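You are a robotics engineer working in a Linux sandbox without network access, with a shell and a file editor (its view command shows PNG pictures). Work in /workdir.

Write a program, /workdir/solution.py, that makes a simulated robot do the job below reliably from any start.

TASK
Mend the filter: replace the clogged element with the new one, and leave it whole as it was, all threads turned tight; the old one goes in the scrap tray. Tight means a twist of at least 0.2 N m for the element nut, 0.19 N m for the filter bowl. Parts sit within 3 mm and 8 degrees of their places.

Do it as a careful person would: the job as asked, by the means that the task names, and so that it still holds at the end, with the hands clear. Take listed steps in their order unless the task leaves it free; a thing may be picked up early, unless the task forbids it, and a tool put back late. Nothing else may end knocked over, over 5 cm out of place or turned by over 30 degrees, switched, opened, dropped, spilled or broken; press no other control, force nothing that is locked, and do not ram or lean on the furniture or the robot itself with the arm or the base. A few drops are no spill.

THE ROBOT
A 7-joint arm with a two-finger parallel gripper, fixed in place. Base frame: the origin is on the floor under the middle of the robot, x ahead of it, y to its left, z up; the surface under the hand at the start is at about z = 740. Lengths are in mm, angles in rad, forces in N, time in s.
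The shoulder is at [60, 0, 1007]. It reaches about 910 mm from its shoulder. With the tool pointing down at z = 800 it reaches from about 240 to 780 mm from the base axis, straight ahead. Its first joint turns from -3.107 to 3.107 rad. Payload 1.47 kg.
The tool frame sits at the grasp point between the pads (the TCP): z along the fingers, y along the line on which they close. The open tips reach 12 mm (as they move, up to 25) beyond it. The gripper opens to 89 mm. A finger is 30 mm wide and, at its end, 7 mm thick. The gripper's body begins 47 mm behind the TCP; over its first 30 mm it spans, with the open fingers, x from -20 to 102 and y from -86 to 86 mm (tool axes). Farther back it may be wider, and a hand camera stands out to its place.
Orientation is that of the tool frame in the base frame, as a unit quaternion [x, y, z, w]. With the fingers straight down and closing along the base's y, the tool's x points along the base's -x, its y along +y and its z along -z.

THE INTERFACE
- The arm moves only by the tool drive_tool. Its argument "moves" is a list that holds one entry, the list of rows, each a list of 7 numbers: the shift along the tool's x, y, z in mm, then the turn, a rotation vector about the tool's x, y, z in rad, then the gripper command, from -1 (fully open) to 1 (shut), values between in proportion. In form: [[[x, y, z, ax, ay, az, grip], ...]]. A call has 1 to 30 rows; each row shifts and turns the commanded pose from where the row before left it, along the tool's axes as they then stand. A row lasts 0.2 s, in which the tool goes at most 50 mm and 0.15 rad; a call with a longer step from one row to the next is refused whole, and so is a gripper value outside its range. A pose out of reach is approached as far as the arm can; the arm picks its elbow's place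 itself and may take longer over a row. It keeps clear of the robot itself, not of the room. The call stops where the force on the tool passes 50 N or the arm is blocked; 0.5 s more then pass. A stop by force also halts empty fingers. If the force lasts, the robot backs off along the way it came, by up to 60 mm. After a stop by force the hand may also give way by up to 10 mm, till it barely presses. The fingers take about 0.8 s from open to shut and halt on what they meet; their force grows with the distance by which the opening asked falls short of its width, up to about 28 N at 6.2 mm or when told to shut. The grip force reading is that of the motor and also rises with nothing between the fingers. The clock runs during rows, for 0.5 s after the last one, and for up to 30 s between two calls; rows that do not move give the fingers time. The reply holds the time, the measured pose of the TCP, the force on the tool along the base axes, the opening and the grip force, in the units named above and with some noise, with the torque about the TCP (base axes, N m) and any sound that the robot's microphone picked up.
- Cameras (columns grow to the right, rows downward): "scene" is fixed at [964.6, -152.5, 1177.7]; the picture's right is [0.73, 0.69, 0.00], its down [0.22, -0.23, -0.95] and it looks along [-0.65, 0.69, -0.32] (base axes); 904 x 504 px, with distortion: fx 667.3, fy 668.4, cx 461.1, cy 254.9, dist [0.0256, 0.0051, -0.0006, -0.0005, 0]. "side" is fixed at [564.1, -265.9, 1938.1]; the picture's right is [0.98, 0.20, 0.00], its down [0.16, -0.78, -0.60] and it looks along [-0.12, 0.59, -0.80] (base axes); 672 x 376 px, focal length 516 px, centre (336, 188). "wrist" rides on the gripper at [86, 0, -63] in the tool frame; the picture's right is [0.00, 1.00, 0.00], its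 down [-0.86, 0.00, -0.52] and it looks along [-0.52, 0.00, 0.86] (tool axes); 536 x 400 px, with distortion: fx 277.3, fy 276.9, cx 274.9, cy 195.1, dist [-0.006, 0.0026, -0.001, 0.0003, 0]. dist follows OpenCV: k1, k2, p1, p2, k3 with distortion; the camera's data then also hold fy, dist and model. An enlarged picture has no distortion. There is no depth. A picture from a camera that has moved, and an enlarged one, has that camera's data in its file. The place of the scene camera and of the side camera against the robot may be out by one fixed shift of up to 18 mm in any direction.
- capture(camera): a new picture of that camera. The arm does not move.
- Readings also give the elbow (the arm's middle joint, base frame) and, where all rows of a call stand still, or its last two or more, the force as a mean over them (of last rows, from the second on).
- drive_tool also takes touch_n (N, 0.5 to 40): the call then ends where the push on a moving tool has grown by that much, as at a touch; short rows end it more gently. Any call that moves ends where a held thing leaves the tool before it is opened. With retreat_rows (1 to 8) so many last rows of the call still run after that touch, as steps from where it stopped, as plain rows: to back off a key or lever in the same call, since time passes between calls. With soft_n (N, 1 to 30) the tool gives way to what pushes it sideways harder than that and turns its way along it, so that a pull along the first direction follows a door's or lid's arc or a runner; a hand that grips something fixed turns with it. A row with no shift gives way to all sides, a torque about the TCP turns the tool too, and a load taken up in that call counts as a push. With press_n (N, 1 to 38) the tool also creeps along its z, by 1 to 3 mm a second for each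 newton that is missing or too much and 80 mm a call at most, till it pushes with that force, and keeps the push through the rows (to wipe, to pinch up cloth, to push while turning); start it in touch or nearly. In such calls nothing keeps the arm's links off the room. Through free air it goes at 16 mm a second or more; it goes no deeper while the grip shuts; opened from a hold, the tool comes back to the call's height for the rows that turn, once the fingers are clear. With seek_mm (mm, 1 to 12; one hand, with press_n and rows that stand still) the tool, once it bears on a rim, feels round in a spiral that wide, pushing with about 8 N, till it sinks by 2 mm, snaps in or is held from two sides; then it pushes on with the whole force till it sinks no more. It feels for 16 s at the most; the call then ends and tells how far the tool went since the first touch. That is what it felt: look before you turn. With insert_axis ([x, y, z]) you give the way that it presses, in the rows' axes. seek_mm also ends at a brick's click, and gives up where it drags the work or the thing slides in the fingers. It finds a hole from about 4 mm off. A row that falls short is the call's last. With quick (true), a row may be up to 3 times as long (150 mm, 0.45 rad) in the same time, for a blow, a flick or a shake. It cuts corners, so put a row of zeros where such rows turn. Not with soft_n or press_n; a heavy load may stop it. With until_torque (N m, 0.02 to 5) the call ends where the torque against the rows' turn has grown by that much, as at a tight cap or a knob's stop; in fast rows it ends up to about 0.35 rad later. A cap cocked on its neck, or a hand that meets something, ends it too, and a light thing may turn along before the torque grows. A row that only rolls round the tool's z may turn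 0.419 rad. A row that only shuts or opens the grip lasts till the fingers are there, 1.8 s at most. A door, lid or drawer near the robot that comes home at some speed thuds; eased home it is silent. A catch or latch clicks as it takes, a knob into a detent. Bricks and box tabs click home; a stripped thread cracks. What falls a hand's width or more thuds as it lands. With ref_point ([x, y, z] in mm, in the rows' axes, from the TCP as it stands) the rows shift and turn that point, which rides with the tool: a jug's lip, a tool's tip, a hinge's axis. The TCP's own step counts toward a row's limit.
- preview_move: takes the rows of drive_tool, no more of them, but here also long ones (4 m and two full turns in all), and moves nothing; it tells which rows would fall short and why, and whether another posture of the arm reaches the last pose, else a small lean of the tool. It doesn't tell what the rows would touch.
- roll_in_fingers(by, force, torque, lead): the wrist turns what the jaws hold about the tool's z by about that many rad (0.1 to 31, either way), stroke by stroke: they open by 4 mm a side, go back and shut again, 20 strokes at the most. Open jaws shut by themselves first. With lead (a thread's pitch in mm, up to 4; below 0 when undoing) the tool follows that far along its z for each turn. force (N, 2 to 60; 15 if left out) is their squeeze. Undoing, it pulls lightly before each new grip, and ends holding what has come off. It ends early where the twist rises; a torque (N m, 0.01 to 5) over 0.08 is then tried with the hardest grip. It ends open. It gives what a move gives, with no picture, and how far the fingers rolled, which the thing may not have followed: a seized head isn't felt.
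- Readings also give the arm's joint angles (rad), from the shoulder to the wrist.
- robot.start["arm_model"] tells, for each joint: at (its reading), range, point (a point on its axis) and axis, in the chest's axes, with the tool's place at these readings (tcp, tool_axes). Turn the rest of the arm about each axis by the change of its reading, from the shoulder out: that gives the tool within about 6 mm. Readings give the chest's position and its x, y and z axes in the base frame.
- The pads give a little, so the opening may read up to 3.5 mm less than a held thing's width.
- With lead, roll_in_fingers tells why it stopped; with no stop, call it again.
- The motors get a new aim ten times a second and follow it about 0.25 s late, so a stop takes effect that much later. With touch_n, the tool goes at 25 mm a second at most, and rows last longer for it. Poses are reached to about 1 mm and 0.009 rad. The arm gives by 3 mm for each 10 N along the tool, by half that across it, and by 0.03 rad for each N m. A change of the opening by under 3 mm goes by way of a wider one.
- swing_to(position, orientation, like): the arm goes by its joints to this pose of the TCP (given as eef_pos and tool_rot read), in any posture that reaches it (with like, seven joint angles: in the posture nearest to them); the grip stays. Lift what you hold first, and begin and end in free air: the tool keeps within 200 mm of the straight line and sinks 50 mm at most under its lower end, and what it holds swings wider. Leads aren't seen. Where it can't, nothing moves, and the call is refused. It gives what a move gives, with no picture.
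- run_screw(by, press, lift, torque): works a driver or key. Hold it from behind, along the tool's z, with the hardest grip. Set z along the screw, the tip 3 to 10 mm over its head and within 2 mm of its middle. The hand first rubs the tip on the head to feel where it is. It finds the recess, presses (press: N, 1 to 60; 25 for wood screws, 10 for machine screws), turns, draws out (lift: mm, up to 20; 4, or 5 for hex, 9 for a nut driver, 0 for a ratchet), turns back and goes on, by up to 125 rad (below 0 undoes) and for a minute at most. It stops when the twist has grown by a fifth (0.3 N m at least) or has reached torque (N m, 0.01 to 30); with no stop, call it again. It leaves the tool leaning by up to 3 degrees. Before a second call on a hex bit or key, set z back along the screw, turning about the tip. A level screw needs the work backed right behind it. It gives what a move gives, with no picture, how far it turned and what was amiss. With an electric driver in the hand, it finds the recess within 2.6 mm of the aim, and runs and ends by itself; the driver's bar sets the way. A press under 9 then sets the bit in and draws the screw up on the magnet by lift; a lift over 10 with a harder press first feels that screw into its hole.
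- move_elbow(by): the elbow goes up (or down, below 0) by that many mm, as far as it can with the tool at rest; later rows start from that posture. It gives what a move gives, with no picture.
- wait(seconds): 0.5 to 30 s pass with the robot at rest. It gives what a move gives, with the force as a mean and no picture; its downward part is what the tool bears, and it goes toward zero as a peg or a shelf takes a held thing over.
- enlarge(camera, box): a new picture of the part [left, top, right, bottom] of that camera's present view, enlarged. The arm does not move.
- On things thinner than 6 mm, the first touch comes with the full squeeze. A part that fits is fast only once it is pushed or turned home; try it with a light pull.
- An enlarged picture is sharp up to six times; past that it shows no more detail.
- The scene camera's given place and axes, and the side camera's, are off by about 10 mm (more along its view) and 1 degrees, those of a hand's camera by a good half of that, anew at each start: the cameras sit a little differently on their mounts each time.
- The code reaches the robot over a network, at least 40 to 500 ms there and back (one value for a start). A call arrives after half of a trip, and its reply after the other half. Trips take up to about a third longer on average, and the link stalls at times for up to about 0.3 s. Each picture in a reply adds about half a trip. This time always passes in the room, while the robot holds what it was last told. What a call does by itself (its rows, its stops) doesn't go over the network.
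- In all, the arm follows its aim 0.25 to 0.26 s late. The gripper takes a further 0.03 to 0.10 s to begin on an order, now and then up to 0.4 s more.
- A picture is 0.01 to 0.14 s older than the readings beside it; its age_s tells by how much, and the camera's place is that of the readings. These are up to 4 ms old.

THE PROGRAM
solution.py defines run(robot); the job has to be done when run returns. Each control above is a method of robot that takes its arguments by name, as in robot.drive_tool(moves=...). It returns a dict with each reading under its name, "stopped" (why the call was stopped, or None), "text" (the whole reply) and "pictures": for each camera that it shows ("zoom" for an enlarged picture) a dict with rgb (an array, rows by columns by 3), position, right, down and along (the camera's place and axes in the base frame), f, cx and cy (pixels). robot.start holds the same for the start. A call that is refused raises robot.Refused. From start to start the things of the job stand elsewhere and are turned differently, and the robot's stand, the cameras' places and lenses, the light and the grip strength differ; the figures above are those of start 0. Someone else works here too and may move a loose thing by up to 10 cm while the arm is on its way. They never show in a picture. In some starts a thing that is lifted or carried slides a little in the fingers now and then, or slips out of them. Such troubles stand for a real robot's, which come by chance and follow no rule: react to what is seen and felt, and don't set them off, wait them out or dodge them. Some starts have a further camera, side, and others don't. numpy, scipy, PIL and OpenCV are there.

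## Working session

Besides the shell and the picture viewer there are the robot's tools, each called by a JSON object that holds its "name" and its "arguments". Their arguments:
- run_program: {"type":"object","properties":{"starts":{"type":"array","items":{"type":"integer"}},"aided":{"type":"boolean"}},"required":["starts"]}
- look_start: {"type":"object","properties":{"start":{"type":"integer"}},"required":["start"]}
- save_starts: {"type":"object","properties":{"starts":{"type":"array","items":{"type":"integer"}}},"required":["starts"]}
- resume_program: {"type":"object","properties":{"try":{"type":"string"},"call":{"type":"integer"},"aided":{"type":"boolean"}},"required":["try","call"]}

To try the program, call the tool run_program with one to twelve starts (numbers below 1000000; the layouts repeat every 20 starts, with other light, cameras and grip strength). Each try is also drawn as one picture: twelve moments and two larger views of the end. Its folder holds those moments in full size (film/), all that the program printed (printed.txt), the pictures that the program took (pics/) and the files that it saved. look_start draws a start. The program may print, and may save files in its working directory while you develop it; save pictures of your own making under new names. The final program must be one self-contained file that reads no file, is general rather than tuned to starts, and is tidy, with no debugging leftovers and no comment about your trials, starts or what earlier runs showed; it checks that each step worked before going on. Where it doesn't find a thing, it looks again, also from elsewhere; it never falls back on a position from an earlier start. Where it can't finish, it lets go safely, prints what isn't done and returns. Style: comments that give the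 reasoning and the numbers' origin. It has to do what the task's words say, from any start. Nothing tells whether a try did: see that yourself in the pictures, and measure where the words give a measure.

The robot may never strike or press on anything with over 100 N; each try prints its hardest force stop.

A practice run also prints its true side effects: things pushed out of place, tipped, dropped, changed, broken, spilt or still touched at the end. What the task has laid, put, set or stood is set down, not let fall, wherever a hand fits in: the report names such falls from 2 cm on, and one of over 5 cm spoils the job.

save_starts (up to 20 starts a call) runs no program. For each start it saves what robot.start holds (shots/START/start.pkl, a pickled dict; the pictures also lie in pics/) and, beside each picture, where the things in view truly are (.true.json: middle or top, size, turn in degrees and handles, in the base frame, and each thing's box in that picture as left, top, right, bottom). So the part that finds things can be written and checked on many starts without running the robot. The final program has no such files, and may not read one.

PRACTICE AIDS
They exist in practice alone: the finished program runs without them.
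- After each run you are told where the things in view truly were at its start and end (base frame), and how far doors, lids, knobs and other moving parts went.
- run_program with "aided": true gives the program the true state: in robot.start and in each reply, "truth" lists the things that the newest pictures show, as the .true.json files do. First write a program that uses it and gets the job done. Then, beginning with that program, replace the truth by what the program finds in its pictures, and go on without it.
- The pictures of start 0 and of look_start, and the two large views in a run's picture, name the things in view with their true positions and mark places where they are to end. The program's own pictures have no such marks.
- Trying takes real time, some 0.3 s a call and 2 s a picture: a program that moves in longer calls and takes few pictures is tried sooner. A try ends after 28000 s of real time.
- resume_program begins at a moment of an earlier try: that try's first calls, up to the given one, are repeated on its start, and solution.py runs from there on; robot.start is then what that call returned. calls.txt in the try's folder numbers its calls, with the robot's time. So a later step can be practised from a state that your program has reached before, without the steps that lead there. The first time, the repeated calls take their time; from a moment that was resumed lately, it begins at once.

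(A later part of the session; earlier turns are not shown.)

```bash
cd /workdir && cat src/d_arm.py; cat dev/harness.py
```

```text
# ---------------------------------------------------------------- the arm

SHOULDER = np.array([60, 0])
TURN = 2.4          # the hand's usual turn: camera toward the robot, wrist 0.7 rad short of its limit
WRIST_LIMIT = 2.8   # the greatest turn used


def polar(position):
    """Distance and bearing from the axis of the arm's first joint."""
    x, y = np.moveaxis(np.asarray(position)[..., :2] - SHOULDER, -1, 0)
    return np.hypot(x, y), np.arctan2(y, x)


def cartesian(radius, bearing):
    return SHOULDER + radius * np.array([np.cos(bearing), np.sin(bearing)])


def wrapped(angle):
    return (angle + np.pi) % (2 * np.pi) - np.pi


def hand_axes(position, turn, lean=0):
    """Tool axes: fingers down, camera side turned from 'away from the robot', then the fingers swung outward by lean."""
    return Rotation.from_euler('ZYZ', [polar(position)[1], -lean, turn]).as_matrix() * [1, -1, -1]


def lean_to_reach(position):
    """With the fingers down, the stretched arm is a 649 mm arc, 70 mm out, about z = 760; a radian of lean adds 220 mm."""
    farthest = 70 + np.sqrt(max(649 ** 2 - (position[2] - 760) ** 2, 0))
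    return np.clip((polar(position)[0] - farthest) / 220, 0, 0.6)


class Arm:
    """Moves the hand in the coordinates (radius, bearing, z, turn, lean).

    Rows are steps from the commanded pose, which lies off the measured one whenever the arm flexes,
    so the commanded pose is kept here as the aim.
    """

    def __init__(self, robot):
        self.robot = robot
        self.grip = -1
        self.held = None
        self.mount = np.zeros(6)
        self.read(robot.start)
        self.aim = self.measured()
        # The hand camera in the tool frame, to aim enlargements without taking a picture first.
        view = View(robot.start['pictures']['wrist'])
        self.eye = (self.axes.T @ (view.origin - self.position), self.axes.T @ view.axes)
        self.lens = (view.f, view.centre, np.array(view.table.shape[::-1]))

    def read(self, reply):
        self.position = np.array(reply['eef_pos'], float)
        self.axes = Rotation.from_quat(reply['tool_rot']).as_matrix()
        self.joints = list(reply['joint angles'])
        self.opening = reply['opening']
        self.force = np.array(reply.get('mean force', reply['contact_force']), float)
        self.moment = reply['moment'][2]
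        return bool(reply.get('stopped'))

    def measured(self):
        radius, bearing = polar(self.position)
        lean, _, turn = (Rotation.from_euler('z', -bearing) * Rotation.from_matrix(self.axes * [1, -1, -1])).as_euler('YXZ')
        turn = wrapped(turn + self.joints[6]) - self.joints[6]      # unwrapped as the wrist joint is
        return np.array([radius, bearing, self.position[2], turn, -lean])

    def drive(self, steps, **options):
        """Run rows of shift and turn with the present grip. True if something stopped them."""
        rows = [np.round(step, 7).tolist() + [float(self.grip)] for step in steps]
        return any(self.read(self.robot.drive_tool(moves=[rows[k:k + 30]], **options)) for k in range(0, len(rows), 30))

    def rest(self):
        self.drive([np.zeros(6)] * 2)

    def check_hold(self):
        if self.held and self.opening < self.held.width - 6:
            self.held = None
            raise Slipped

    def go(self, goal, speed=200, **options):
        """Move the aim evenly to the goal, at most at that many mm a second. True if something stopped it."""
        change = np.abs(goal - self.aim)
        length = np.linalg.norm(change[:3] * [1, max(goal[0], self.aim[0]), 1])
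        angle = change[1] + change[3] + change[4]
        count = int(max(length / (0.2 * speed), angle / (0.14 if length or change[4] else 0.4))) + 1
        frames = []
        for radius, bearing, z, turn, lean in np.linspace(self.aim, goal, count + 1):
            position = np.r_[cartesian(radius, bearing), z]
            frames.append((position, hand_axes(position, turn, lean)))
        steps = [np.r_[axes.T @ (there - here), Rotation.from_matrix(axes.T @ turned).as_rotvec()]
                 for (here, axes), (there, turned) in zip(frames, frames[1:])]
        stopped = self.drive(steps + [np.zeros(6)], **options)
        self.aim = goal
        if stopped:
            self.rest()     # gives the fingers time to shut, should it have been a part slipping out
            self.aim = np.where(change > 1e-6, self.measured(), goal)
        self.check_hold()
        return stopped

    def move(self, position, turn, lean=0, **options):
        """Go on an arc about the robot. The hand leans as asked, or else as its reach needs."""
        return self.go(np.r_[polar(position), position[2], turn, lean or lean_to_reach(position)], **options)

    def slide(self, z, speed=25, touch=4):
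        """Go straight up or down to z and stop at a touch. True if it touched."""
        return self.go(np.r_[self.aim[:2], z, self.aim[3:]], speed, touch_n=touch)

    def roll(self, angle, sink=0, **options):
        """Turn about the upright, in the sense that tightens, and go down by sink meanwhile."""
        return self.go(self.aim - [0, 0, sink, angle, 0], **options)

    def rise(self, z):
        if self.aim[2] < z:
            self.move(np.r_[cartesian(*self.aim[:2]), z], self.aim[3], speed=100)

    def travel(self, position, turn, **options):
        """Up first, then across, more gently with a load; and back again if something is in the way."""
        self.rise(position[2])
        start = self.aim
        if self.move(position, turn, speed=100 if self.held else 200, **options):
            self.go(start)
            raise Blocked('the arm was stopped on its way')

    def settle(self, position, turn, lean=0):
        """Reach a nearby pose exactly: rows end some mm off, a move by the joints within 0.5 mm."""
        if self.move(position, turn, lean, touch_n=5):
            return False
        orientation = Rotation.from_matrix(hand_axes(position, *self.aim[3:])).as_quat()
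        try:
            self.read(self.robot.swing_to(position=[float(x) for x in position], orientation=orientation.tolist(),
                                          like=self.joints))
        except self.robot.Refused:
            pass        # the check below decides whether the rows came close enough
        self.check_hold()
        return np.linalg.norm(self.position - position) < 2.5

    def relax(self):
        """Give way till the tool barely presses: the arm flexes 0.3 mm a newton along the tool, half that across."""
        self.rest()
        self.drive([np.r_[self.axes.T @ self.force * [0.15, 0.15, 0.3], 0, 0, 0], np.zeros(6), np.zeros(6)])
        self.aim = self.measured()
        self.check_hold()

    def seek(self):
        """Feel round for the way on under the held part, and press it home."""
        self.drive([np.zeros(6)] * 3, press_n=8, seek_mm=6)
        self.relax()

    def land(self, z):
        """Go down to a contact expected at z, the last 10 mm slowly. True if it touched."""
        return (self.aim[2] > z + 13 and self.slide(z + 10)) or self.slide(z - 15, speed=7, touch=3)

    def open(self, width):
        self.held = None
        self.grip = 1 - 2 * min(width, 89) / 89
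        self.rest()

    def shut(self, width, tolerance=3.5):
        """Grip hard. True if what is between the fingers has that width; the pads give up to 3.5 mm."""
        self.grip = 1
        self.rest()
        return abs(self.opening - width) < tolerance

    def twist(self, readings):
        """Mean twist in the sense of tightening; a single reading is good to about 0.04 N m."""
        moments = [self.moment]
        while len(moments) < readings:
            self.drive([np.zeros(6)])
            moments.append(self.moment)
        return np.mean(moments)

    def look(self):
        return View(self.robot.capture(camera='wrist')['pictures']['wrist'], self.mount)

    def look_closely(self, points):
        """An enlarged picture of these points, with room for 12 mm of error in their place."""
        (place, axes), (f, centre, size) = self.eye, self.lens
        q = ((points - self.position) @ self.axes - place) @ axes
        depth = np.maximum(q[:, 2:], 20)
        pixels, room = centre + f * q[:, :2] / depth, 12 * f / depth
        low = np.clip((pixels - room).min(axis=0), 0, size - 40)
        high = np.clip((pixels + room).max(axis=0), low + 40, size)
        reply = self.robot.enlarge(camera='wrist', box=[int(x) for x in (*low, *high)])
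        return View(reply['pictures']['zoom'], self.mount)



# ======================= development harness (never part of the final program)
import functools, pickle, traceback
np.set_printoptions(precision=2, suppress=True, linewidth=220)
_L = open('log.txt', 'w'); _S = dict(t=0, truth={}, depth=0, n=0, arm=None); _OV = []
def _log(*a): print(f"{_S['t']:6.1f}", '  ' * _S['depth'], *a, file=_L, flush=True)
def _short(x):
    if isinstance(x, Thing): return x.name + ('/L' if x.fallen else '')
    if isinstance(x, View): return 'view'
    if isinstance(x, np.ndarray): return str(x) if x.size < 10 and x.ndim == 1 else 'arr'
    if isinstance(x, (list, tuple)): return '[' + ','.join(_short(y) for y in x[:4]) + ']'
    if isinstance(x, float): return f'{x:.2f}'
    if callable(x): return x.__name__
    return str(x)[:90]
def _wrap(cls, name, pre=True):
    f = getattr(cls, name)
    @functools.wraps(f)
    def g(self, *a, **k):
        s = name + '(' + ', '.join(_short(x) for x in a) + ')'
        if pre: _log(s)
        _S['depth'] += 1
        try: r = f(self, *a, **k)
        except BaseException as e:
            _S['depth'] -= 1; _log(name, 'raised', repr(e)); raise
        _S['depth'] -= 1
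        arm = self if isinstance(self, Arm) else self.arm
        extra = ''
        if name == 'find':
            t = _S['truth'].get({'filter': 'filter head'}.get(a[0].name, a[0].name)); extra = f'pose {a[0].pose}'
            if t: extra += f" err {a[0].pose[:2] - t.get('centre', t.get('top'))[:2]} true z {t.get('centre', t.get('top'))[2]} tilt {t.get('tilt')}"
        if name == 'patch_in_tray': extra = f'{None if r is None else (len(r), r.mean(0))}'
        if name == 'calibrate': extra = f'mount {arm.mount} pose {self.filter.pose} table {self.table:.2f}'
        if name in ('settle', 'slide', 'shut', 'stroke', 'comes_away', 'seek', 'relax'): extra = f'p {arm.position} aimz {arm.aim[2]:.1f} M {arm.moment} turn {arm.aim[3]:.2f} tilt {arm.axes[:2, 2] * 1000} op {arm.opening} F {_S.get("F")}'
        if (r is not None or extra) and not (name == 'twist' and a[0] == 1): _log(name if pre else s, '->', _short(r), extra)
        return r
    setattr(cls, name, g)
for _n in _JOB_WRAP if '_JOB_WRAP' in globals() else 'survey find pick_up set_down take_off lower_onto_filter screw_home tighten attempt withdraw tip_up lay_out grasp draw_off wipe drag_toward clear_filter set_down_anew'.split():
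    if hasattr(Job, _n): _wrap(Job, _n)
for _n in 'calibrate feel still_there stands_out nut_as_it_rests roomiest free_spot matches patch_in_tray stroke comes_away'.split():
    if hasattr(Job, _n): _wrap(Job, _n, False)
for _n in 'settle slide shut twist seek relax'.split(): _wrap(Arm, _n, False)
_agree = View.agreement
def _agreement(self, shape, pose, tolerance=0.4):
    r = _agree(self, shape, pose, tolerance); _log(f'agreement {r:.2f} #{_S["n"]}')
    im = self._rgb.copy(); e = self.edges(shape, pose, 3 * tolerance)
    for q in self.project(placed(self.outline(shape, pose, 96)[0], pose)): cv2.circle(im, tuple(int(x) for x in np.rint(q).clip(-999, 9999)), 1, (255, 0, 0), -1)
    for q in e[1][np.abs(self.misfit(e, pose)) < tolerance]: cv2.circle(im, tuple(int(x) for x in np.rint(q)), 1, (0, 255, 0), -1)
    cv2.putText(im, f"{_S['n']} t{_S['t']:.0f} {r:.2f}", (4, 20), 0, 0.7, (255, 255, 0), 2); _S['n'] += 1
    _OV.append(cv2.imencode('.jpg', im[..., ::-1])[1]); return r
View.agreement = _agreement
_vinit = View.__init__
def _init(self, picture, *a):
    _vinit(self, picture, *a); self._rgb = picture['rgb']
View.__init__ = _init
class _Spy:
    def __init__(s, r): _S['spy'] = s; s._r = r; s.start = r.start; s.Refused = r.Refused; s._see('start', r.start)
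    def _see(s, n, r):
        if 'time_s' in r: _S['t'] = r['time_s']
        if 'contact_force' in r: _S['F'] = r.get('mean force', r['contact_force'])
        for t in sorted(r.get('truth') or [], key=lambda t: 'centre' in t): _S['truth'][t['name']] = t
        known = ('time_s', 'eef_pos', 'tool_rot', 'contact_force', 'mean force', 'moment', 'opening', 'grasp_force', 'joint angles', 'elbow', 'joints allow', 'chest', 'stopped')
        extra = [l[:200] for l in r['text'].split('\n') if l and not l.startswith(known + ('stops so far',))] if n not in ('capture', 'enlarge', 'start') else []
        st = r.get('stopped')
        if st and 'left the tool' in st: _log('SLIP at', r['eef_pos'])
        if extra or (st and 'force on the tool changed' not in st): _log('!!', n, st, extra)
    def __getattr__(s, n):
        f = getattr(s._r, n)
        def g(**k):
            r = f(**k); s._see(n, r); return r
        return g
_run = run
def run(robot):
    try: (_experiment if '_experiment' in globals() else _run)(_Spy(robot))
    except Exception: _log(traceback.format_exc()); raise
    finally: pickle.dump(_OV, open('ov.pkl', 'wb'))

def _state(tag):
    r = _S['spy'].capture(camera='scene'); _log(tag, {t['name']: (t.get('centre'), t.get('tilt')) for t in r.get('truth') or [] if 'centre' in t})
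_check = Arm.check_hold
def _check_hold(self):
    try: _check(self)
    except Slipped: _log('SLIPPED', self.position); _state('AFTER SLIP'); raise
Arm.check_hold = _check_hold
```

```bash
cd /workdir && sed -n 1,330p src/e_job.py
```

```text
# ---------------------------------------------------------------- the job

CELL = 5            # of the map of bare table
TRIES = 5
AGREED = 0.28       # a true outline reaches 0.37 and more, a false one about 0.2 at most
SLACK_TWIST = 0.15  # a running thread takes under 0.05 N m


class Job:
    def __init__(self, robot):
        self.robot = robot
        self.arm = Arm(robot)
        self.table = 740        # as the task gives it; a touch on the filter corrects it
        self.filter = Thing('filter', PLATE, PLATE)
        self.tray = Thing('scrap tray', TRAY, TRAY)
        self.bowl = Part('filter bowl', BOWL, CAP, width=34, hold=101, seat=34, pitch=2, entry=40, twist=0.19)
        self.nut = Part('element nut', NUT, NUT_FACE, width=26, hold=27, seat=82.2, pitch=1, entry=88.2, twist=0.2)
        self.old, self.new = (Part(name, ELEMENT, ELEMENT_RIM, width=29.5, hold=36, seat=44.2, entry=44.2)
                              for name in ('clogged element', 'new element'))
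        self.things = (self.filter, self.tray, self.bowl, self.nut, self.old, self.new)
        self.on_filter = {self.bowl, self.nut, self.old}
        self.dropped = set()
        self.doubtful = []      # parts whose twist could not be shown to be enough
        self.side = np.arange(-900, 901, CELL)
        self.cells = grid(self.side, self.side, (0,))
        self.bare = np.zeros(len(self.cells), bool)

    # ------------------------------------------------------------ finding things

    def go_above(self, spot, turn=TURN, height=195, **options):
        """At this height the fingers clear the whole filter, and the camera the leaning leaflet, at any turn."""
        if self.arm.held:
            height = max(160, self.arm.held.hold + STUD_TIP + 18)    # low, yet clear of stud and nut
        self.arm.travel(np.r_[spot[:2], self.table + height], turn, **options)

    def mark_bare(self, view, mask):
        cells = self.cells + [0, 0, self.table]
        near = np.linalg.norm(cells - view.origin, axis=1) < 550    # further off, a small error reaches far
        self.bare |= near & view.lookup(mask, view.project(cells))

    def look(self):
        view = self.arm.look()
        self.mark_bare(view, cv2.morphologyEx(view.table.astype(np.uint8), cv2.MORPH_OPEN, np.ones((7, 7))) > 0)
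        return view

    def others(self, but):
        """The things that stand on the table, besides that one."""
        return [thing for thing in self.things if thing is not but and thing.pose is not None]

    def matches(self, view, thing):
        """What looks like the thing in this picture, best first: (it or its fallen form, rough pose)."""
        spots = grid(*[np.arange(-800, 900, 48)] * 2)
        spots = spots[(polar(spots)[0] > 200) & (polar(spots)[0] < 840)]
        if isinstance(thing, Part):
            coloured, yaws = ~view.table, np.arange(0, 2 * np.pi if thing is self.bowl else np.pi, np.pi / 12)
            forms = [(thing, [0]), (thing.on_its_side(), yaws)]
        else:
            coloured = ~view.table & (view.red == (thing is self.tray))
            forms = [(thing, np.arange(0, np.pi, np.pi / 20))]
        rough = [(score, form, pose) for form, yaws in forms
                 for score, pose in search(view, form.body, yaws, coloured, spots, self.table)]
        others = self.others(thing) if isinstance(thing, Part) else []
        found = []
        for _, form, pose in sorted(rough, key=lambda match: -match[0]):
            if (not any(other.covers(pose[:3]) for other in others)
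                    and all(np.linalg.norm(pose[:2] - at[:2]) > 25 for same, at in found if same is form)):
                found.append((form, pose))
        return found

    def viewpoints(self, thing):
        """Where to look: its last place, where the fixed cameras see its like, then all over the table."""
        last = thing.pose
        if last is not None:
            yield last, TURN
        for camera in ('scene', 'side'):
            if camera in self.robot.start['pictures']:
                for _, pose in self.matches(View(self.robot.capture(camera=camera)['pictures'][camera]), thing)[:1]:
                    yield pose, TURN
        if last is not None:
            yield last, -1.2
        middle = polar(self.robot.start['eef_pos'] if self.filter.pose is None else self.filter.pose)[1]
        for turn in (TURN, 0):
            for bearing in (0, 0.5, 1, -0.5, -1):
                yield cartesian(480, middle + bearing), turn

    def scan(self, thing, spot, turn):
        """The view from above a spot and the matches in it. The spot may be a wall's, so the empty hand feels its way."""
        with suppress(Blocked):
            self.go_above(spot, turn, **({} if self.arm.held else {'touch_n': 6}))
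        view = self.look()
        return view, self.matches(view, thing)

    def worth_a_visit(self, thing, place):
        """A wall's foot or the table's edge looks much like a small part, but never was bare, and has table on one side only."""
        distance = np.linalg.norm(self.cells[:, :2] - place, axis=1)
        return (not isinstance(thing, Part) or self.is_over(place) or self.bare[distance < 12].all()
                or self.bare[(distance > 50) & (distance < 90)].mean() > 0.58)

    def is_over(self, place):
        return np.linalg.norm(place[:2] - self.arm.position[:2]) < 60

    def sightings(self, thing):
        """Likenesses of the thing, each seen from about above it: (view, form, rough pose)."""
        for spot, turn in self.viewpoints(thing):
            view, matches = self.scan(thing, spot, turn)
            places = [pose[:2] for _, pose in matches if self.worth_a_visit(thing, pose[:2])][:4]
            for k, place in enumerate(places):
                if any(np.linalg.norm(place - earlier) < 40 for earlier in places[:k]):
                    continue
                if not self.is_over(place):
                    view, matches = self.scan(thing, place, turn)
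                nearby = [(form, pose) for form, pose in matches
                          if np.linalg.norm(pose[:2] - place) < 60 and self.is_over(place)]
                # The upright form goes first, since its test is the stricter one.
                for match in sorted(nearby[:3], key=lambda match: match[0].fallen):
                    yield view, *match
        raise Lost(f'the {thing.name} was not found')

    def stands_out(self, view, thing, form, pose):
        """True if this form hides the table, while the table shows round it."""
        gap = distance_transform_edt(~view.silhouette(form.body, pose)) / view.scale(pose[:3])
        known = np.any([view.silhouette(other.body, other.pose) for other in self.others(thing)], axis=0)
        ring = (gap > 4) & (gap < 12) & ~known      # closer in there is its shadow
        pixels = view.project(self.cells + [0, 0, self.table])
        inside, ring, known, table, red = (view.lookup(mask, pixels)
                                           for mask in (gap == 0, ring, known, view.table, view.red))
        # Where it hides what was free table, it has come there since, perhaps up against something.
        free = self.free(thing)
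        if (inside & free).sum() > 0.45 * inside.sum():
            ring &= free
        # At a corner of something larger, the table shows on two thirds of the way round at most.
        return ((inside & (table | known | red & (thing is not self.old))).sum() < 0.35 * inside.sum()
                and (ring & table).sum() > 0.8 * ring.sum())

    def confirm(self, thing, form, pose):
        """Take the thing's exact pose from a close look, if that shows this form of it there."""
        view = self.arm.look_closely(placed(form.body, pose))
        if form.fallen:     # pleats and glass have no crisp edge, so the border of the table's colour serves
            view.contrast = cv2.GaussianBlur(100 * view.table.astype(np.float32), (0, 0), 2)
            pose = fit_pose(view, form.rim, pose, (8, 5, 3))
            shown = self.stands_out(view, thing, form, pose)
        else:
            pose = fit_pose(view, form.rim, pose)
            # A free upright part reaches 0.57 and more, a fallen one 0.42; the hand hides some of the plate.
            shown = view.agreement(form.rim, pose) > (AGREED if thing is self.filter else 0.48)
        if shown and thing is self.old:
            # The new one stands about too. Its pleats have over 0.5 of the table's blue, clogged ones under 0.35.
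            top = form.body[form.body[:, 2] > form.height - 0.1]
            pleats = view.silhouette(form.body, pose) & ~view.silhouette(top, pose)
            shown = np.median(view.blue[pleats]) < 0.44 * np.median(view.blue[view.table])
        if shown:
            thing.pose = form.pose = pose
        return shown

    def find(self, thing):
        """Set the thing's pose from new pictures, and end about above it. Gives the thing, or its fallen form."""
        if thing.pose is not None and thing is not self.tray:
            self.go_above(thing.pose)
            if self.confirm(thing, thing, thing.pose):
                return thing
        for view, form, pose in self.sightings(thing):
            if thing is self.tray:      # its red is proof enough, and it has room to spare
                thing.pose = pose
            elif not self.confirm(thing, form, pose):
                continue
            # What it hides counts as bare; room() adds its footprint again.
            self.mark_bare(view, cv2.dilate(view.silhouette(form.body, pose).astype(np.uint8), np.ones((15, 15))) > 0)
            return form

    def calibrate(self, views, pose):
        """Fit the filter's pose and the hand camera's mount together; plate and cap give two depths."""
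        def sights(values):
            plate = np.r_[values[:2], self.table, values[2]]
            for view in views:
                view.mount = values[3:]
            return [(view, shape, at) for view in views
                    for shape, at in ((PLATE, plate), (CAP, plate + [0, 0, self.bowl.seat, 0]))]

        spread = np.array([20, 20, 0.2, 6, 6, 6, 10, 10, 10])
        values = fit(sights, np.r_[pose[[0, 1, 3]], self.arm.mount], (14, 10, 6, 3, 1.5, 1), spread)
        if np.mean([view.agreement(shape, at) for view, shape, at in sights(values)]) < 0.45:
            return False
        self.filter.pose, self.arm.mount = np.r_[values[:2], self.table, values[2]], values[3:]
        return True

    def survey(self):
        """Find everything before taking the filter apart."""
        for _, _, pose in self.sightings(self.filter):
            views = []
            # Turning the hand parts the mount's error from the filter's place; shifting shows its tilt.
            for turn, shift in ((TURN, (0, 50, 0)), (TURN, (20, -50, 0)), (0.6, (0, 0, 0)), (-1.2, (0, 0, 0))):
                self.go_above(pose[:3] + hand_axes(pose, turn) @ shift, turn, height=205)
                self.look()
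                views.append(self.arm.look_closely(placed(np.vstack([PLATE, BOWL + [0, 0, self.bowl.seat]]), pose)))
            if self.calibrate(views, pose):
                break
        foot = self.feel(self.bowl, slack=15)
        if foot is None:
            raise Failed('the filter is not where it was seen')
        self.table += foot - self.bowl.seat
        self.calibrate(views, self.filter.pose)
        self.bare |= self.filter.covers(self.cells)
        self.find(self.new)
        self.find(self.tray)

    # ------------------------------------------------------------ room on the table

    def free(self, but):
        """The cells that a picture has shown bare, and where nothing has been put since."""
        return self.bare & ~np.any([thing.covers(self.cells) for thing in self.others(but)], axis=0)

    def room(self, points, but):
        """Distance from each point to the nearest cell that isn't free."""
        distance = CELL * distance_transform_edt(self.free(but).reshape(len(self.side), -1))
        return map_coordinates(distance, np.moveaxis((points[..., :2] - self.side[0]) / CELL, -1, 0), order=1)

    def roomiest(self, grips, but, failures=0):
        """Of these (spot, turn, width), the one that leaves most room for fingers, camera and body.

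        After failures it is the next best at a clearly different turn, lest the same try be made again.
        """
        camera, body = grid((60, 110), (-25, 25), (0,)), grid((-20, 20), (-70, 70), (0,))
        hands = [spot[:3] + np.vstack([grid((-16, 0, 16), (-width / 2 - 21, width / 2 + 21), (0,)), camera, body])
                 @ hand_axes(spot, turn).T for spot, turn, width in grips]
        room = self.room(np.array(hands), but)
        score = (3 * room[:, :6].min(axis=1).clip(0, 15) + 2 * room[:, 6:10].min(axis=1).clip(0, 10)
                 + room[:, 6:].clip(0, 40).mean(axis=1))
        # A leaning hand should close on a level line.
        score -= [0.3 * abs(turn - TURN) + 100 * lean_to_reach(spot) * abs(np.sin(turn)) for spot, turn, _ in grips]
        ranked = []
        for k in np.argsort(-score):
            if all(abs(grips[k][1] - turn) > 0.5 for _, turn, _ in ranked):
                ranked.append(grips[k])
        return ranked[failures % len(ranked)]

    def best_turn(self, spot, part, but, failures=0):
        return self.roomiest([(spot, turn, part.width) for turn in np.linspace(-TURN, TURN, 25)], but, failures)[1]

    def free_spot(self, but, reach=(330, 620), extent=(0,)):
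        """The spot nearest to the hand with 100 mm of room, else the roomiest within that reach.

        extent names the points that need this room, by how much further from the robot they are.
        """
        radius, bearing = polar(self.cells)
        within = (radius > reach[0]) & (radius < reach[1])
        cells, outward = self.cells[within], np.c_[np.cos(bearing), np.sin(bearing)][within]
        room = self.room(np.array([cells[:, :2] + further * outward for further in extent]), but).min(axis=0)
        way = np.linalg.norm(cells[:, :2] - self.arm.position[:2], axis=1)
        return cells[np.argmax(room.clip(0, 100) - 0.1 * way)] + [0, 0, self.table]

    # ------------------------------------------------------------ handling parts

    def hover(self, part, foot, turn):
        """Bring the open fingers just above a part. True if nothing was in their way."""
        self.arm.open(part.width + 22)
        return self.arm.settle(foot[:3] + [0, 0, part.height + TIP + 10], turn)

    def close_in(self, part, foot, turn):
        """Lower the open fingers round a part. True if nothing was in their way."""
        return self.hover(part, foot, turn) and not self.arm.slide(foot[2] + part.hold)

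    def still_there(self, part):
        """Someone may have moved the part since it was found."""
        view = self.arm.look_closely(placed(part.rim, part.pose))
        pose = fit_pose(view, part.rim, part.pose, (4, 2, 1))
        return view.agreement(part.rim, pose) > AGREED and np.linalg.norm(pose[:2] - part.pose[:2]) < 3

    def grasp(self, part, turn):
        """Take hold of an upright part that was just found, on its axis. True if it is in the hand."""
        self.go_above(part.pose, turn)
        if self.hover(part, part.pose, turn) and self.still_there(part) and not self.arm.slide(part.pose[2] + part.hold):
            if self.arm.shut(part.width):
                self.arm.held = part
                return True
            self.arm.open(part.width + 22)
        return False

    def set_down(self, spot, turn, floor=0):
        """Put the held part on a floor that high over the table. False if it met something else."""
        part = self.arm.held
        self.go_above(spot, turn)
        z = self.table + floor + part.hold
        # A part that has slid or swung in the fingers touches early, but not as early as on the tray's rim.
        if not self.arm.land(z) or self.arm.position[2] > z + 22:
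            self.bare &= np.linalg.norm(self.cells[:, :2] - spot[:2], axis=1) > 50
            return False
        part.pose = np.r_[self.arm.position[:2], self.table + floor, 0]
        self.arm.open(part.width + 16)
        self.arm.slide(self.table + floor + part.height + TIP + 15)
        return True

    def park(self):
        part = self.arm.held
        for _ in range(TRIES):
            spot = self.free_spot(part)
            if self.set_down(spot, self.best_turn(spot, part, part)):
                return
        raise Failed('no free place to set a part down')

    # ------------------------------------------------------------ parts that have slipped out

    def heading(self, form):
        """The hand's turn that puts the camera over a fallen part's top; only the bowl's ends are told apart."""
        turn = wrapped(form.pose[3] - polar(form.pose)[1])
        return turn if form.name == self.bowl.name else wrapped(2 * turn) / 2

    def nut_as_it_rests(self):
        """The nut, or its fallen form if it is upside down.

        Its underside has a hub, 14 mm wide and 4 mm high. If that points up, the fingertips sink past it.
        """
        nut = self.nut
        top = nut.pose[:3] + [0, 0, nut.height + TIP]
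        self.arm.open(21)
        if self.arm.settle(top + [0, 0, 10], TURN) and self.arm.land(top[2]) and self.arm.position[2] < top[2] - 2:
            return replace(nut, fallen=True, pose=np.r_[nut.pose[:3], polar(nut.pose)[1]])
        return nut

    def lay_out(self, part, form, failures):
        """Move a part into the open, where the leaning hand has room and reach; if it lies, top away from the robot."""
        heading, length = self.heading(form), np.ptp(form.body[:, 0])
        # Upright it is held from any side; lying it is held across or, if short enough, by its ends.
        if not form.fallen:
            ways = [(angle, form.width) for angle in np.arange(0, np.pi, np.pi / 8)]
        else:
            ways = [(0, form.width)] + [(np.pi / 2, length)] * int(length < 60)
        # Holding it off its middle keeps the fingers clear of what it may have come to rest against.
        grips = [(form.pose[:3] + shift * length * hand_axes(form.pose, turn)[:, 0], turn, width)
                 for angle, width in ways for turn in wrapped(heading + angle + np.array([0, np.pi]))
```

```bash
cd /workdir && sed -n '331,$p' src/e_job.py
```

```text
                 for shift in (0, 0.2, -0.2) if abs(turn) < WRIST_LIMIT]
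        spot, turn, width = self.roomiest(grips, part, failures)
        held = replace(form, width=width)
        self.go_above(spot, turn)
        self.close_in(held, spot, turn)
        if self.arm.position[2] > spot[2] + held.hold + 5:      # a leaning finger's corner touches that much early
            return False
        if not self.arm.shut(width, tolerance=5.5):
            self.arm.open(width + 22)
            return False
        self.arm.held = held
        turn = np.clip(wrapped(turn - heading), -WRIST_LIMIT, WRIST_LIMIT)
        if not any(self.set_down(self.free_spot(part, (400, 490), (-100, 0, 60)), turn) for _ in range(TRIES)):
            raise Failed('no free place to lay a part out')
        part.pose = held.pose
        return True

    def tip_up(self, part, form):
        """Grip the part across with the hand leaning back, tip it nearly a quarter turn and set it down.

        At leans of -0.55 and 0.92 rad, camera and forearm clear the table, and the fingers' corners reach
        29 and 27 mm down. The pads cover a part that is short of the TCP by about the height of its middle.
        """
        middle, outward = form.height / 2, hand_axes(form.pose, 0)[:, 0]
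        short = min(middle, 12)
        above = form.pose[:3] + short * outward + [0, 0, 110]
        self.go_above(above, 0)
        self.arm.open(form.width + 22)
        if self.arm.settle(above, 0, -0.55) and not self.arm.slide(self.table + 31.5) and self.arm.shut(form.width):
            self.arm.held = form
            self.arm.slide(above[2])
            self.arm.move(above, 0, 0.92, touch_n=8)
            self.arm.land(self.table + max(np.ptp(form.body[:, 0]) / 2 + short, 27))
            part.pose = np.r_[(above + (31.5 - middle) * outward)[:2], self.table, 0]
        self.arm.open(form.width + 16)
        self.arm.slide(above[2] + 50)
        self.arm.move(above + [0, 0, 50], 0)

    def drag(self, level, goal, turn):
        """Lower the fingertips to that level and draw them to the goal. True if they came down on something.

        They push what lies ahead of them, and take what lies under them along with about 5 N.
        """
        touched = self.arm.slide(self.table + level + TIP, touch=3)
        if touched:
            self.arm.roll(0, sink=1.5)
        self.arm.move(np.r_[goal[:2], self.arm.aim[2]], turn, touch_n=10)
        return touched

    def start_drag(self, spot, turn):
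        self.go_above(spot, turn)
        self.arm.open(14)
        self.arm.settle(np.r_[spot[:2], self.table + 185], turn)

    def drag_toward(self, spot, goal):
        """Get a part away from what it lies against, by 60 mm at most. At this turn the hand juts out least."""
        way = (goal - spot)[:2]
        self.start_drag(spot, WRIST_LIMIT)
        self.drag(10, spot[:2] + way * min(1, 60 / max(np.linalg.norm(way), 1)), WRIST_LIMIT)

    def pick_up(self, part):
        """Get a part on the table into the hand, upright; an awkward one is first moved into the open."""
        laid, failures = np.full(2, np.inf), 0
        for _ in range(4 * TRIES):
            form = self.find(part)
            in_the_open = np.linalg.norm(form.pose[:2] - laid) < 70
            either_way_up = form is self.nut and part in self.dropped
            if either_way_up and in_the_open:
                form = self.nut_as_it_rests()
            if form.fallen:     # its shadow makes a nut on its rim look turned by up to 0.45 rad
                ready = in_the_open and abs(self.heading(form)) < 0.7
            else:
                ready = in_the_open or not (either_way_up or failures > 1 or lean_to_reach(part.pose[:3] + [0, 0, 130]))
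            if failures > 2:
                self.drag_toward(form.pose[:3], self.free_spot(part))
                failures = 0
            elif ready and form.fallen:
                self.tip_up(part, form)
            elif ready and self.grasp(part, self.best_turn(part.pose, part, part, failures)):
                return
            elif not ready and self.lay_out(part, form, failures):
                laid, failures = part.pose[:2], 0
            else:
                failures += 1
        raise Lost(f'the {part.name} could not be picked up')

    def wipe(self, yaw, stations):
        """Draw the fingertips outward, 5 mm over the filter's head, then 6 over its plate. True if they felt something."""
        turns = yaw - polar(stations)[1]
        ways = [(stations[2], turn, 0) for turn in wrapped(turns[2] + np.array([0, np.pi])) if abs(turn) < WRIST_LIMIT]
        turns += self.roomiest(ways, None)[1] - turns[2]
        self.start_drag(stations[0], turns[0])
        return self.drag(39, stations[1], turns[1]) | self.drag(19, stations[2], turns[2])

    def clear_filter(self):
        """A grey part hardly shows on the grey filter, and no grip fits there; so all sides are wiped, by feel."""
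        self.find(self.filter)
        for quarter in range(4):
            yaw = self.filter.pose[3] + quarter * np.pi / 2
            # The 30 mm wide fingers start clear of the boss, step down past head and screws, and end past the plate.
            way = (39, 53, 74) if quarter % 2 else (39, 70, 107)
            for lane in (-28, 28):      # beside the pipe fittings
                for _ in range(3):
                    if not self.wipe(yaw, placed(grid(way, (lane,), (0,)), np.r_[self.filter.pose[:3], yaw])):
                        break

    def patch_in_tray(self):
        """The points, 2 mm apart, of what interrupts the red of the tray's floor; None if that is too small for an element."""
        self.find(self.tray)
        self.go_above(self.tray.pose, turn=0)       # from here the fingers hide none of it
        view = self.look()
        points = placed(grid(np.arange(-64, 65, 2), np.arange(-44, 45, 2), (TRAY_FLOOR + 15,)), self.tray.pose)
        floor = view.silhouette(points, np.zeros(4))
        greener, yellower = (shade - np.median(shade[floor]) for shade in (view.hue, view.yellow))
        # Sheen on the floor comes close to the pleats' hue, but not to their yellow.
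        unlike = ((greener > 0.4) & ~view.table) | ((greener > 0) & (yellower > 0.2))
        patch = points[view.lookup(unlike, view.project(points))]
        return patch if len(patch) > 80 else None   # an element gives over 200, the empty tray under 20

    def set_down_anew(self, patch):
        """Lift an element that has fallen into the tray, and put it down. False if the fingers didn't fit in beside it."""
        ways = []
        for turn in np.linspace(-TURN, TURN, 25):
            axes = hand_axes(self.tray.pose, turn)
            low, high = np.percentile(patch @ axes, (2, 98), axis=0)
            middle, width = axes @ (low + high) / 2, high[1] - low[1] + 12
            corners = middle + grid((-15, 15), (-width / 2 - 7, width / 2 + 7), (0,)) @ axes.T
            ways.append(((TRAY.max(axis=0) - np.abs(self.tray.own(corners)))[:, :2].min(), turn, width, middle))
        _, turn, width, middle = max(ways, key=lambda way: way[:2])
        self.go_above(middle, turn)
        self.arm.open(width)
        z = self.table + TRAY_FLOOR + TIP + 8
        gripped = not self.arm.slide(z) and self.arm.shut(36, tolerance=12)     # across, along or slantwise
        if gripped:
            self.arm.slide(z + 12)
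            self.arm.land(z)
        self.arm.open(width)
        return gripped

    def fell_into_tray(self):
        """True if the clogged element lies in the tray; it is then set down there properly."""
        patch = self.patch_in_tray()
        for _ in range(TRIES):
            if patch is None or self.set_down_anew(patch):
                break
            self.drag_toward(patch.mean(axis=0), self.tray.pose[:3])
            patch = self.patch_in_tray()
        return patch is not None and self.patch_in_tray() is not None

    # ------------------------------------------------------------ at the filter

    def on_axis(self, height):
        return np.r_[self.filter.pose[:2], self.table + height]

    def feel(self, part, slack=2):
        """The height of the part's foot on the filter, by a touch on its top; None if it isn't there."""
        if np.linalg.norm(self.arm.position[:2] - self.filter.pose[:2]) > 10:
            self.go_above(self.filter.pose)
        highest, lowest = part.entry + 7 + slack, part.seat - slack     # it may be perched on the stud's tip
        reach = part.height + TIP
        start = self.on_axis(max(highest + part.height, STUD_TIP) + TIP + 5)
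        self.arm.rise(start[2])
        self.arm.open(14)       # wide enough to pass the stud, narrow enough to meet every part
        touched = self.arm.settle(start, TURN) and self.arm.slide(self.table + lowest + reach - 2, speed=7, touch=3)
        foot = self.arm.position[2] - reach - self.table
        self.arm.slide(start[2])
        return foot if touched and lowest < foot < highest else None

    def regrip(self, part, turn):
        """Let go, turn the hand and grip again."""
        self.arm.open(part.width + 18)
        self.arm.roll(self.arm.aim[3] - turn)
        if not self.arm.shut(part.width):
            raise Slipped

    def stroke(self, part, angle, limit, press=0):
        """Turn the part from a new grip, following its thread. True if the twist rose to the limit."""
        self.regrip(part, np.sign(angle) * TURN)
        if press:
            self.arm.roll(0, sink=press)
        stopped = self.arm.roll(angle, sink=angle / (2 * np.pi) * part.pitch, until_torque=limit)
        if press:
            self.arm.roll(0, sink=-press)
        return stopped

    def foot_in_hand(self, part):
        return self.arm.aim[2] - part.hold - self.table

    def comes_away(self):
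        """Try a slow pull, far below the filter's weight. True if the gripped part followed."""
        aim, z = self.arm.aim[2], self.arm.position[2]
        self.arm.slide(z + 4.5, speed=4, touch=4)
        if self.arm.position[2] > z + 2.5:
            return True
        self.arm.roll(0, sink=self.arm.aim[2] - aim)
        return False

    def unscrew(self, part):
        """With the open fingers round the part: True once it is gripped and off its thread."""
        if self.foot_in_hand(part) > part.entry - 1:
            self.regrip(part, TURN)
            if not part.pitch or self.comes_away():
                return True
            # Caught by the thread's very start it jams; from further in, one sweep passes that point.
            self.stroke(part, TURN, SLACK_TWIST, press=0.7)
        while self.foot_in_hand(part) < part.entry + part.pitch:
            tight = self.foot_in_hand(part) < part.seat + 0.7
            stopped = self.stroke(part, -2 * TURN, 1 if tight else SLACK_TWIST)
            # Pull before letting go, since a part left on the thread's start may catch again.
            if self.foot_in_hand(part) > part.entry - 1.5 and self.comes_away():
                return True
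            if stopped:
                break
        return False

    def draw_off(self, part):
        """Lift the held part clear of the stud, giving way where it rubs. False if it stays caught."""
        for _ in range(TRIES):
            if not self.arm.slide(self.table + STUD_TIP + 10 + part.hold, touch=5):
                return True
            self.arm.relax()
        self.arm.slide(self.table + part.seat + part.hold, speed=8)
        return False

    def take_off(self, part):
        """Undo the part if it is threaded, and lift it clear. False if it isn't on the filter."""
        for _ in range(TRIES):
            self.find(self.filter)
            foot = self.feel(part)
            if foot is None:
                return False
            if self.close_in(part, self.on_axis(foot), TURN) and self.arm.shut(part.width) and self.unscrew(part):
                self.arm.held = part
                if self.draw_off(part):
                    return True
            self.arm.open(part.width + 22)
        if part in self.dropped:    # what was felt may be the part hanging askew
            return False
        raise Failed(f'the {part.name} does not come off')

    def fetch(self, part):
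        """Get the part into the hand, from wherever it is."""
        if self.arm.held is not part and not (part in self.on_filter and self.take_off(part)):
            self.on_filter.discard(part)
            self.pick_up(part)
        self.on_filter.discard(part)
        part.pose = None

    def lower_onto_filter(self, part):
        """Leave the held part on its seat or the start of its thread. False if it is still held."""
        self.find(self.filter)
        if not self.arm.settle(self.on_axis(STUD_TIP + 8 + part.hold), TURN):
            return False
        z = self.table + part.entry + part.hold
        self.arm.slide(z - 5, speed=8, touch=3)
        for _ in range(3):      # it may stop on the stud's tip, and again on the shoulder below
            if self.arm.position[2] > z + 2.5:
                self.arm.seek()
        astray = np.linalg.norm(self.arm.position[:2] - self.filter.pose[:2]) > 6.5
        # A part that resists a pull has caught its thread, at whatever height the fingers hold it.
        if (astray or abs(self.arm.position[2] - z) > 2.5) and (not part.pitch or self.comes_away()) and self.draw_off(part):
            return False
        self.on_filter.add(part)
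        self.arm.open(part.width + 22)
        return True

    def screw_home(self, part):
        """Run the part from the start of its thread down to its seat. False if it doesn't get there."""
        foot = self.feel(part)
        if foot is None or not self.close_in(part, self.on_axis(foot), TURN):
            return False
        stopped = self.stroke(part, 2 * TURN, SLACK_TWIST, press=1)
        if self.comes_away():
            self.arm.land(self.table + foot + part.hold)
            return False
        while not stopped and self.foot_in_hand(part) > part.seat - 1:
            stopped = self.stroke(part, 2 * TURN, SLACK_TWIST)
        return True

    def tighten(self, part):
        """Turn on in small steps, reading the twist at rest, until it is well over what is asked."""
        if not self.close_in(part, self.on_axis(part.seat), TURN):
            return False
        zero = self.arm.twist(8)
        if not self.arm.shut(part.width):
            return False
        best, aim = 0, 1.7 * part.twist
        for step in range(80):      # the 4.8 rad of one stroke
            self.arm.roll(0.06)
            if self.arm.twist(1) - zero > max(best - 0.03, 0.8 * part.twist):
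                best = max(best, self.arm.twist(6) - zero)
            # The fingers may slip over the knurl short of the aim; after three of its flats they do no better.
            if best > aim or (best > 1.15 * part.twist and step > 30):
                break
        if best < aim:
            # Driven briskly over the knurl's corners, they take the part a few degrees further.
            for _ in range(2):
                self.stroke(part, 2 * TURN, 3 * part.twist)
        print(f'{part.name}: {best:.2f} N m measured, {part.twist} asked')
        if best < part.twist:
            self.doubtful.append(part.name)
        return True

    # ------------------------------------------------------------ the steps

    def remove(self, part):
        self.fetch(part)
        self.park()
        return True

    def discard(self, part):
        if part in self.dropped and not self.arm.held and self.fell_into_tray():
            return True
        self.fetch(part)
        self.find(self.tray)
        turn = self.best_turn(self.tray.pose, part, self.tray)
        return self.set_down(self.tray.pose, turn, TRAY_FLOOR) and self.patch_in_tray() is not None

    def fit_on(self, part):
        self.fetch(part)
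        if not self.lower_onto_filter(part):
            self.park()     # a new grip holds it centred and upright again
            return False
        done = not part.pitch or self.screw_home(part)
        self.arm.open(part.width + 22)
        foot = self.feel(part)
        # Only a part that is down on its seat is tightened, never one that binds on a crossed thread.
        done = done and foot is not None and foot < part.seat + 1.2 and (not part.pitch or self.tighten(part))
        self.arm.open(part.width + 22)
        return done

    def attempt(self, step, part):
        """Repeat a step until it has worked."""
        wipes = 0
        for _ in range(2 * TRIES):
            try:
                if step(part):
                    return
                continue
            except Slipped:
                print(f'the {part.name} slipped out of the fingers')
                self.dropped.add(part)
                part.pose = np.r_[self.arm.position[:2], self.table, 0]
            except Lost:
                if self.arm.held or part not in self.dropped or wipes == 2:
                    raise
                self.clear_filter()
                part.pose, wipes = self.filter.pose, wipes + 1
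            self.on_filter.add(part)    # it may have dropped onto the stud; a touch will tell
        raise Failed('too many tries')

    def withdraw(self):
        """Let go safely and take the hand well clear."""
        with suppress(Failed, Slipped):
            if self.arm.held:
                self.park()
        with suppress(Slipped):
            if self.arm.held:
                self.arm.slide(self.table + self.arm.held.hold)     # onto whatever is below
        self.arm.open(self.arm.opening + 16)
        self.arm.rise(self.table + 240)


def run(robot):
    job = Job(robot)
    steps = [('take off the filter bowl', job.remove, job.bowl),
             ('take off the element nut', job.remove, job.nut),
             ('put the clogged element in the scrap tray', job.discard, job.old),
             ('fit the new element', job.fit_on, job.new),
             ('tighten the element nut', job.fit_on, job.nut),
             ('tighten the filter bowl', job.fit_on, job.bowl)]
    try:
        job.survey()
        while steps:
            job.attempt(*steps[0][1:])
            steps.pop(0)
        print(f'not shown to be tight: {", ".join(job.doubtful)}' if job.doubtful else 'the filter is mended')
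    except (Failed, robot.Refused) as trouble:
        print(f'stopped: {trouble}. Not done: ' + '; '.join(words for words, _, _ in steps))
    job.withdraw()
```

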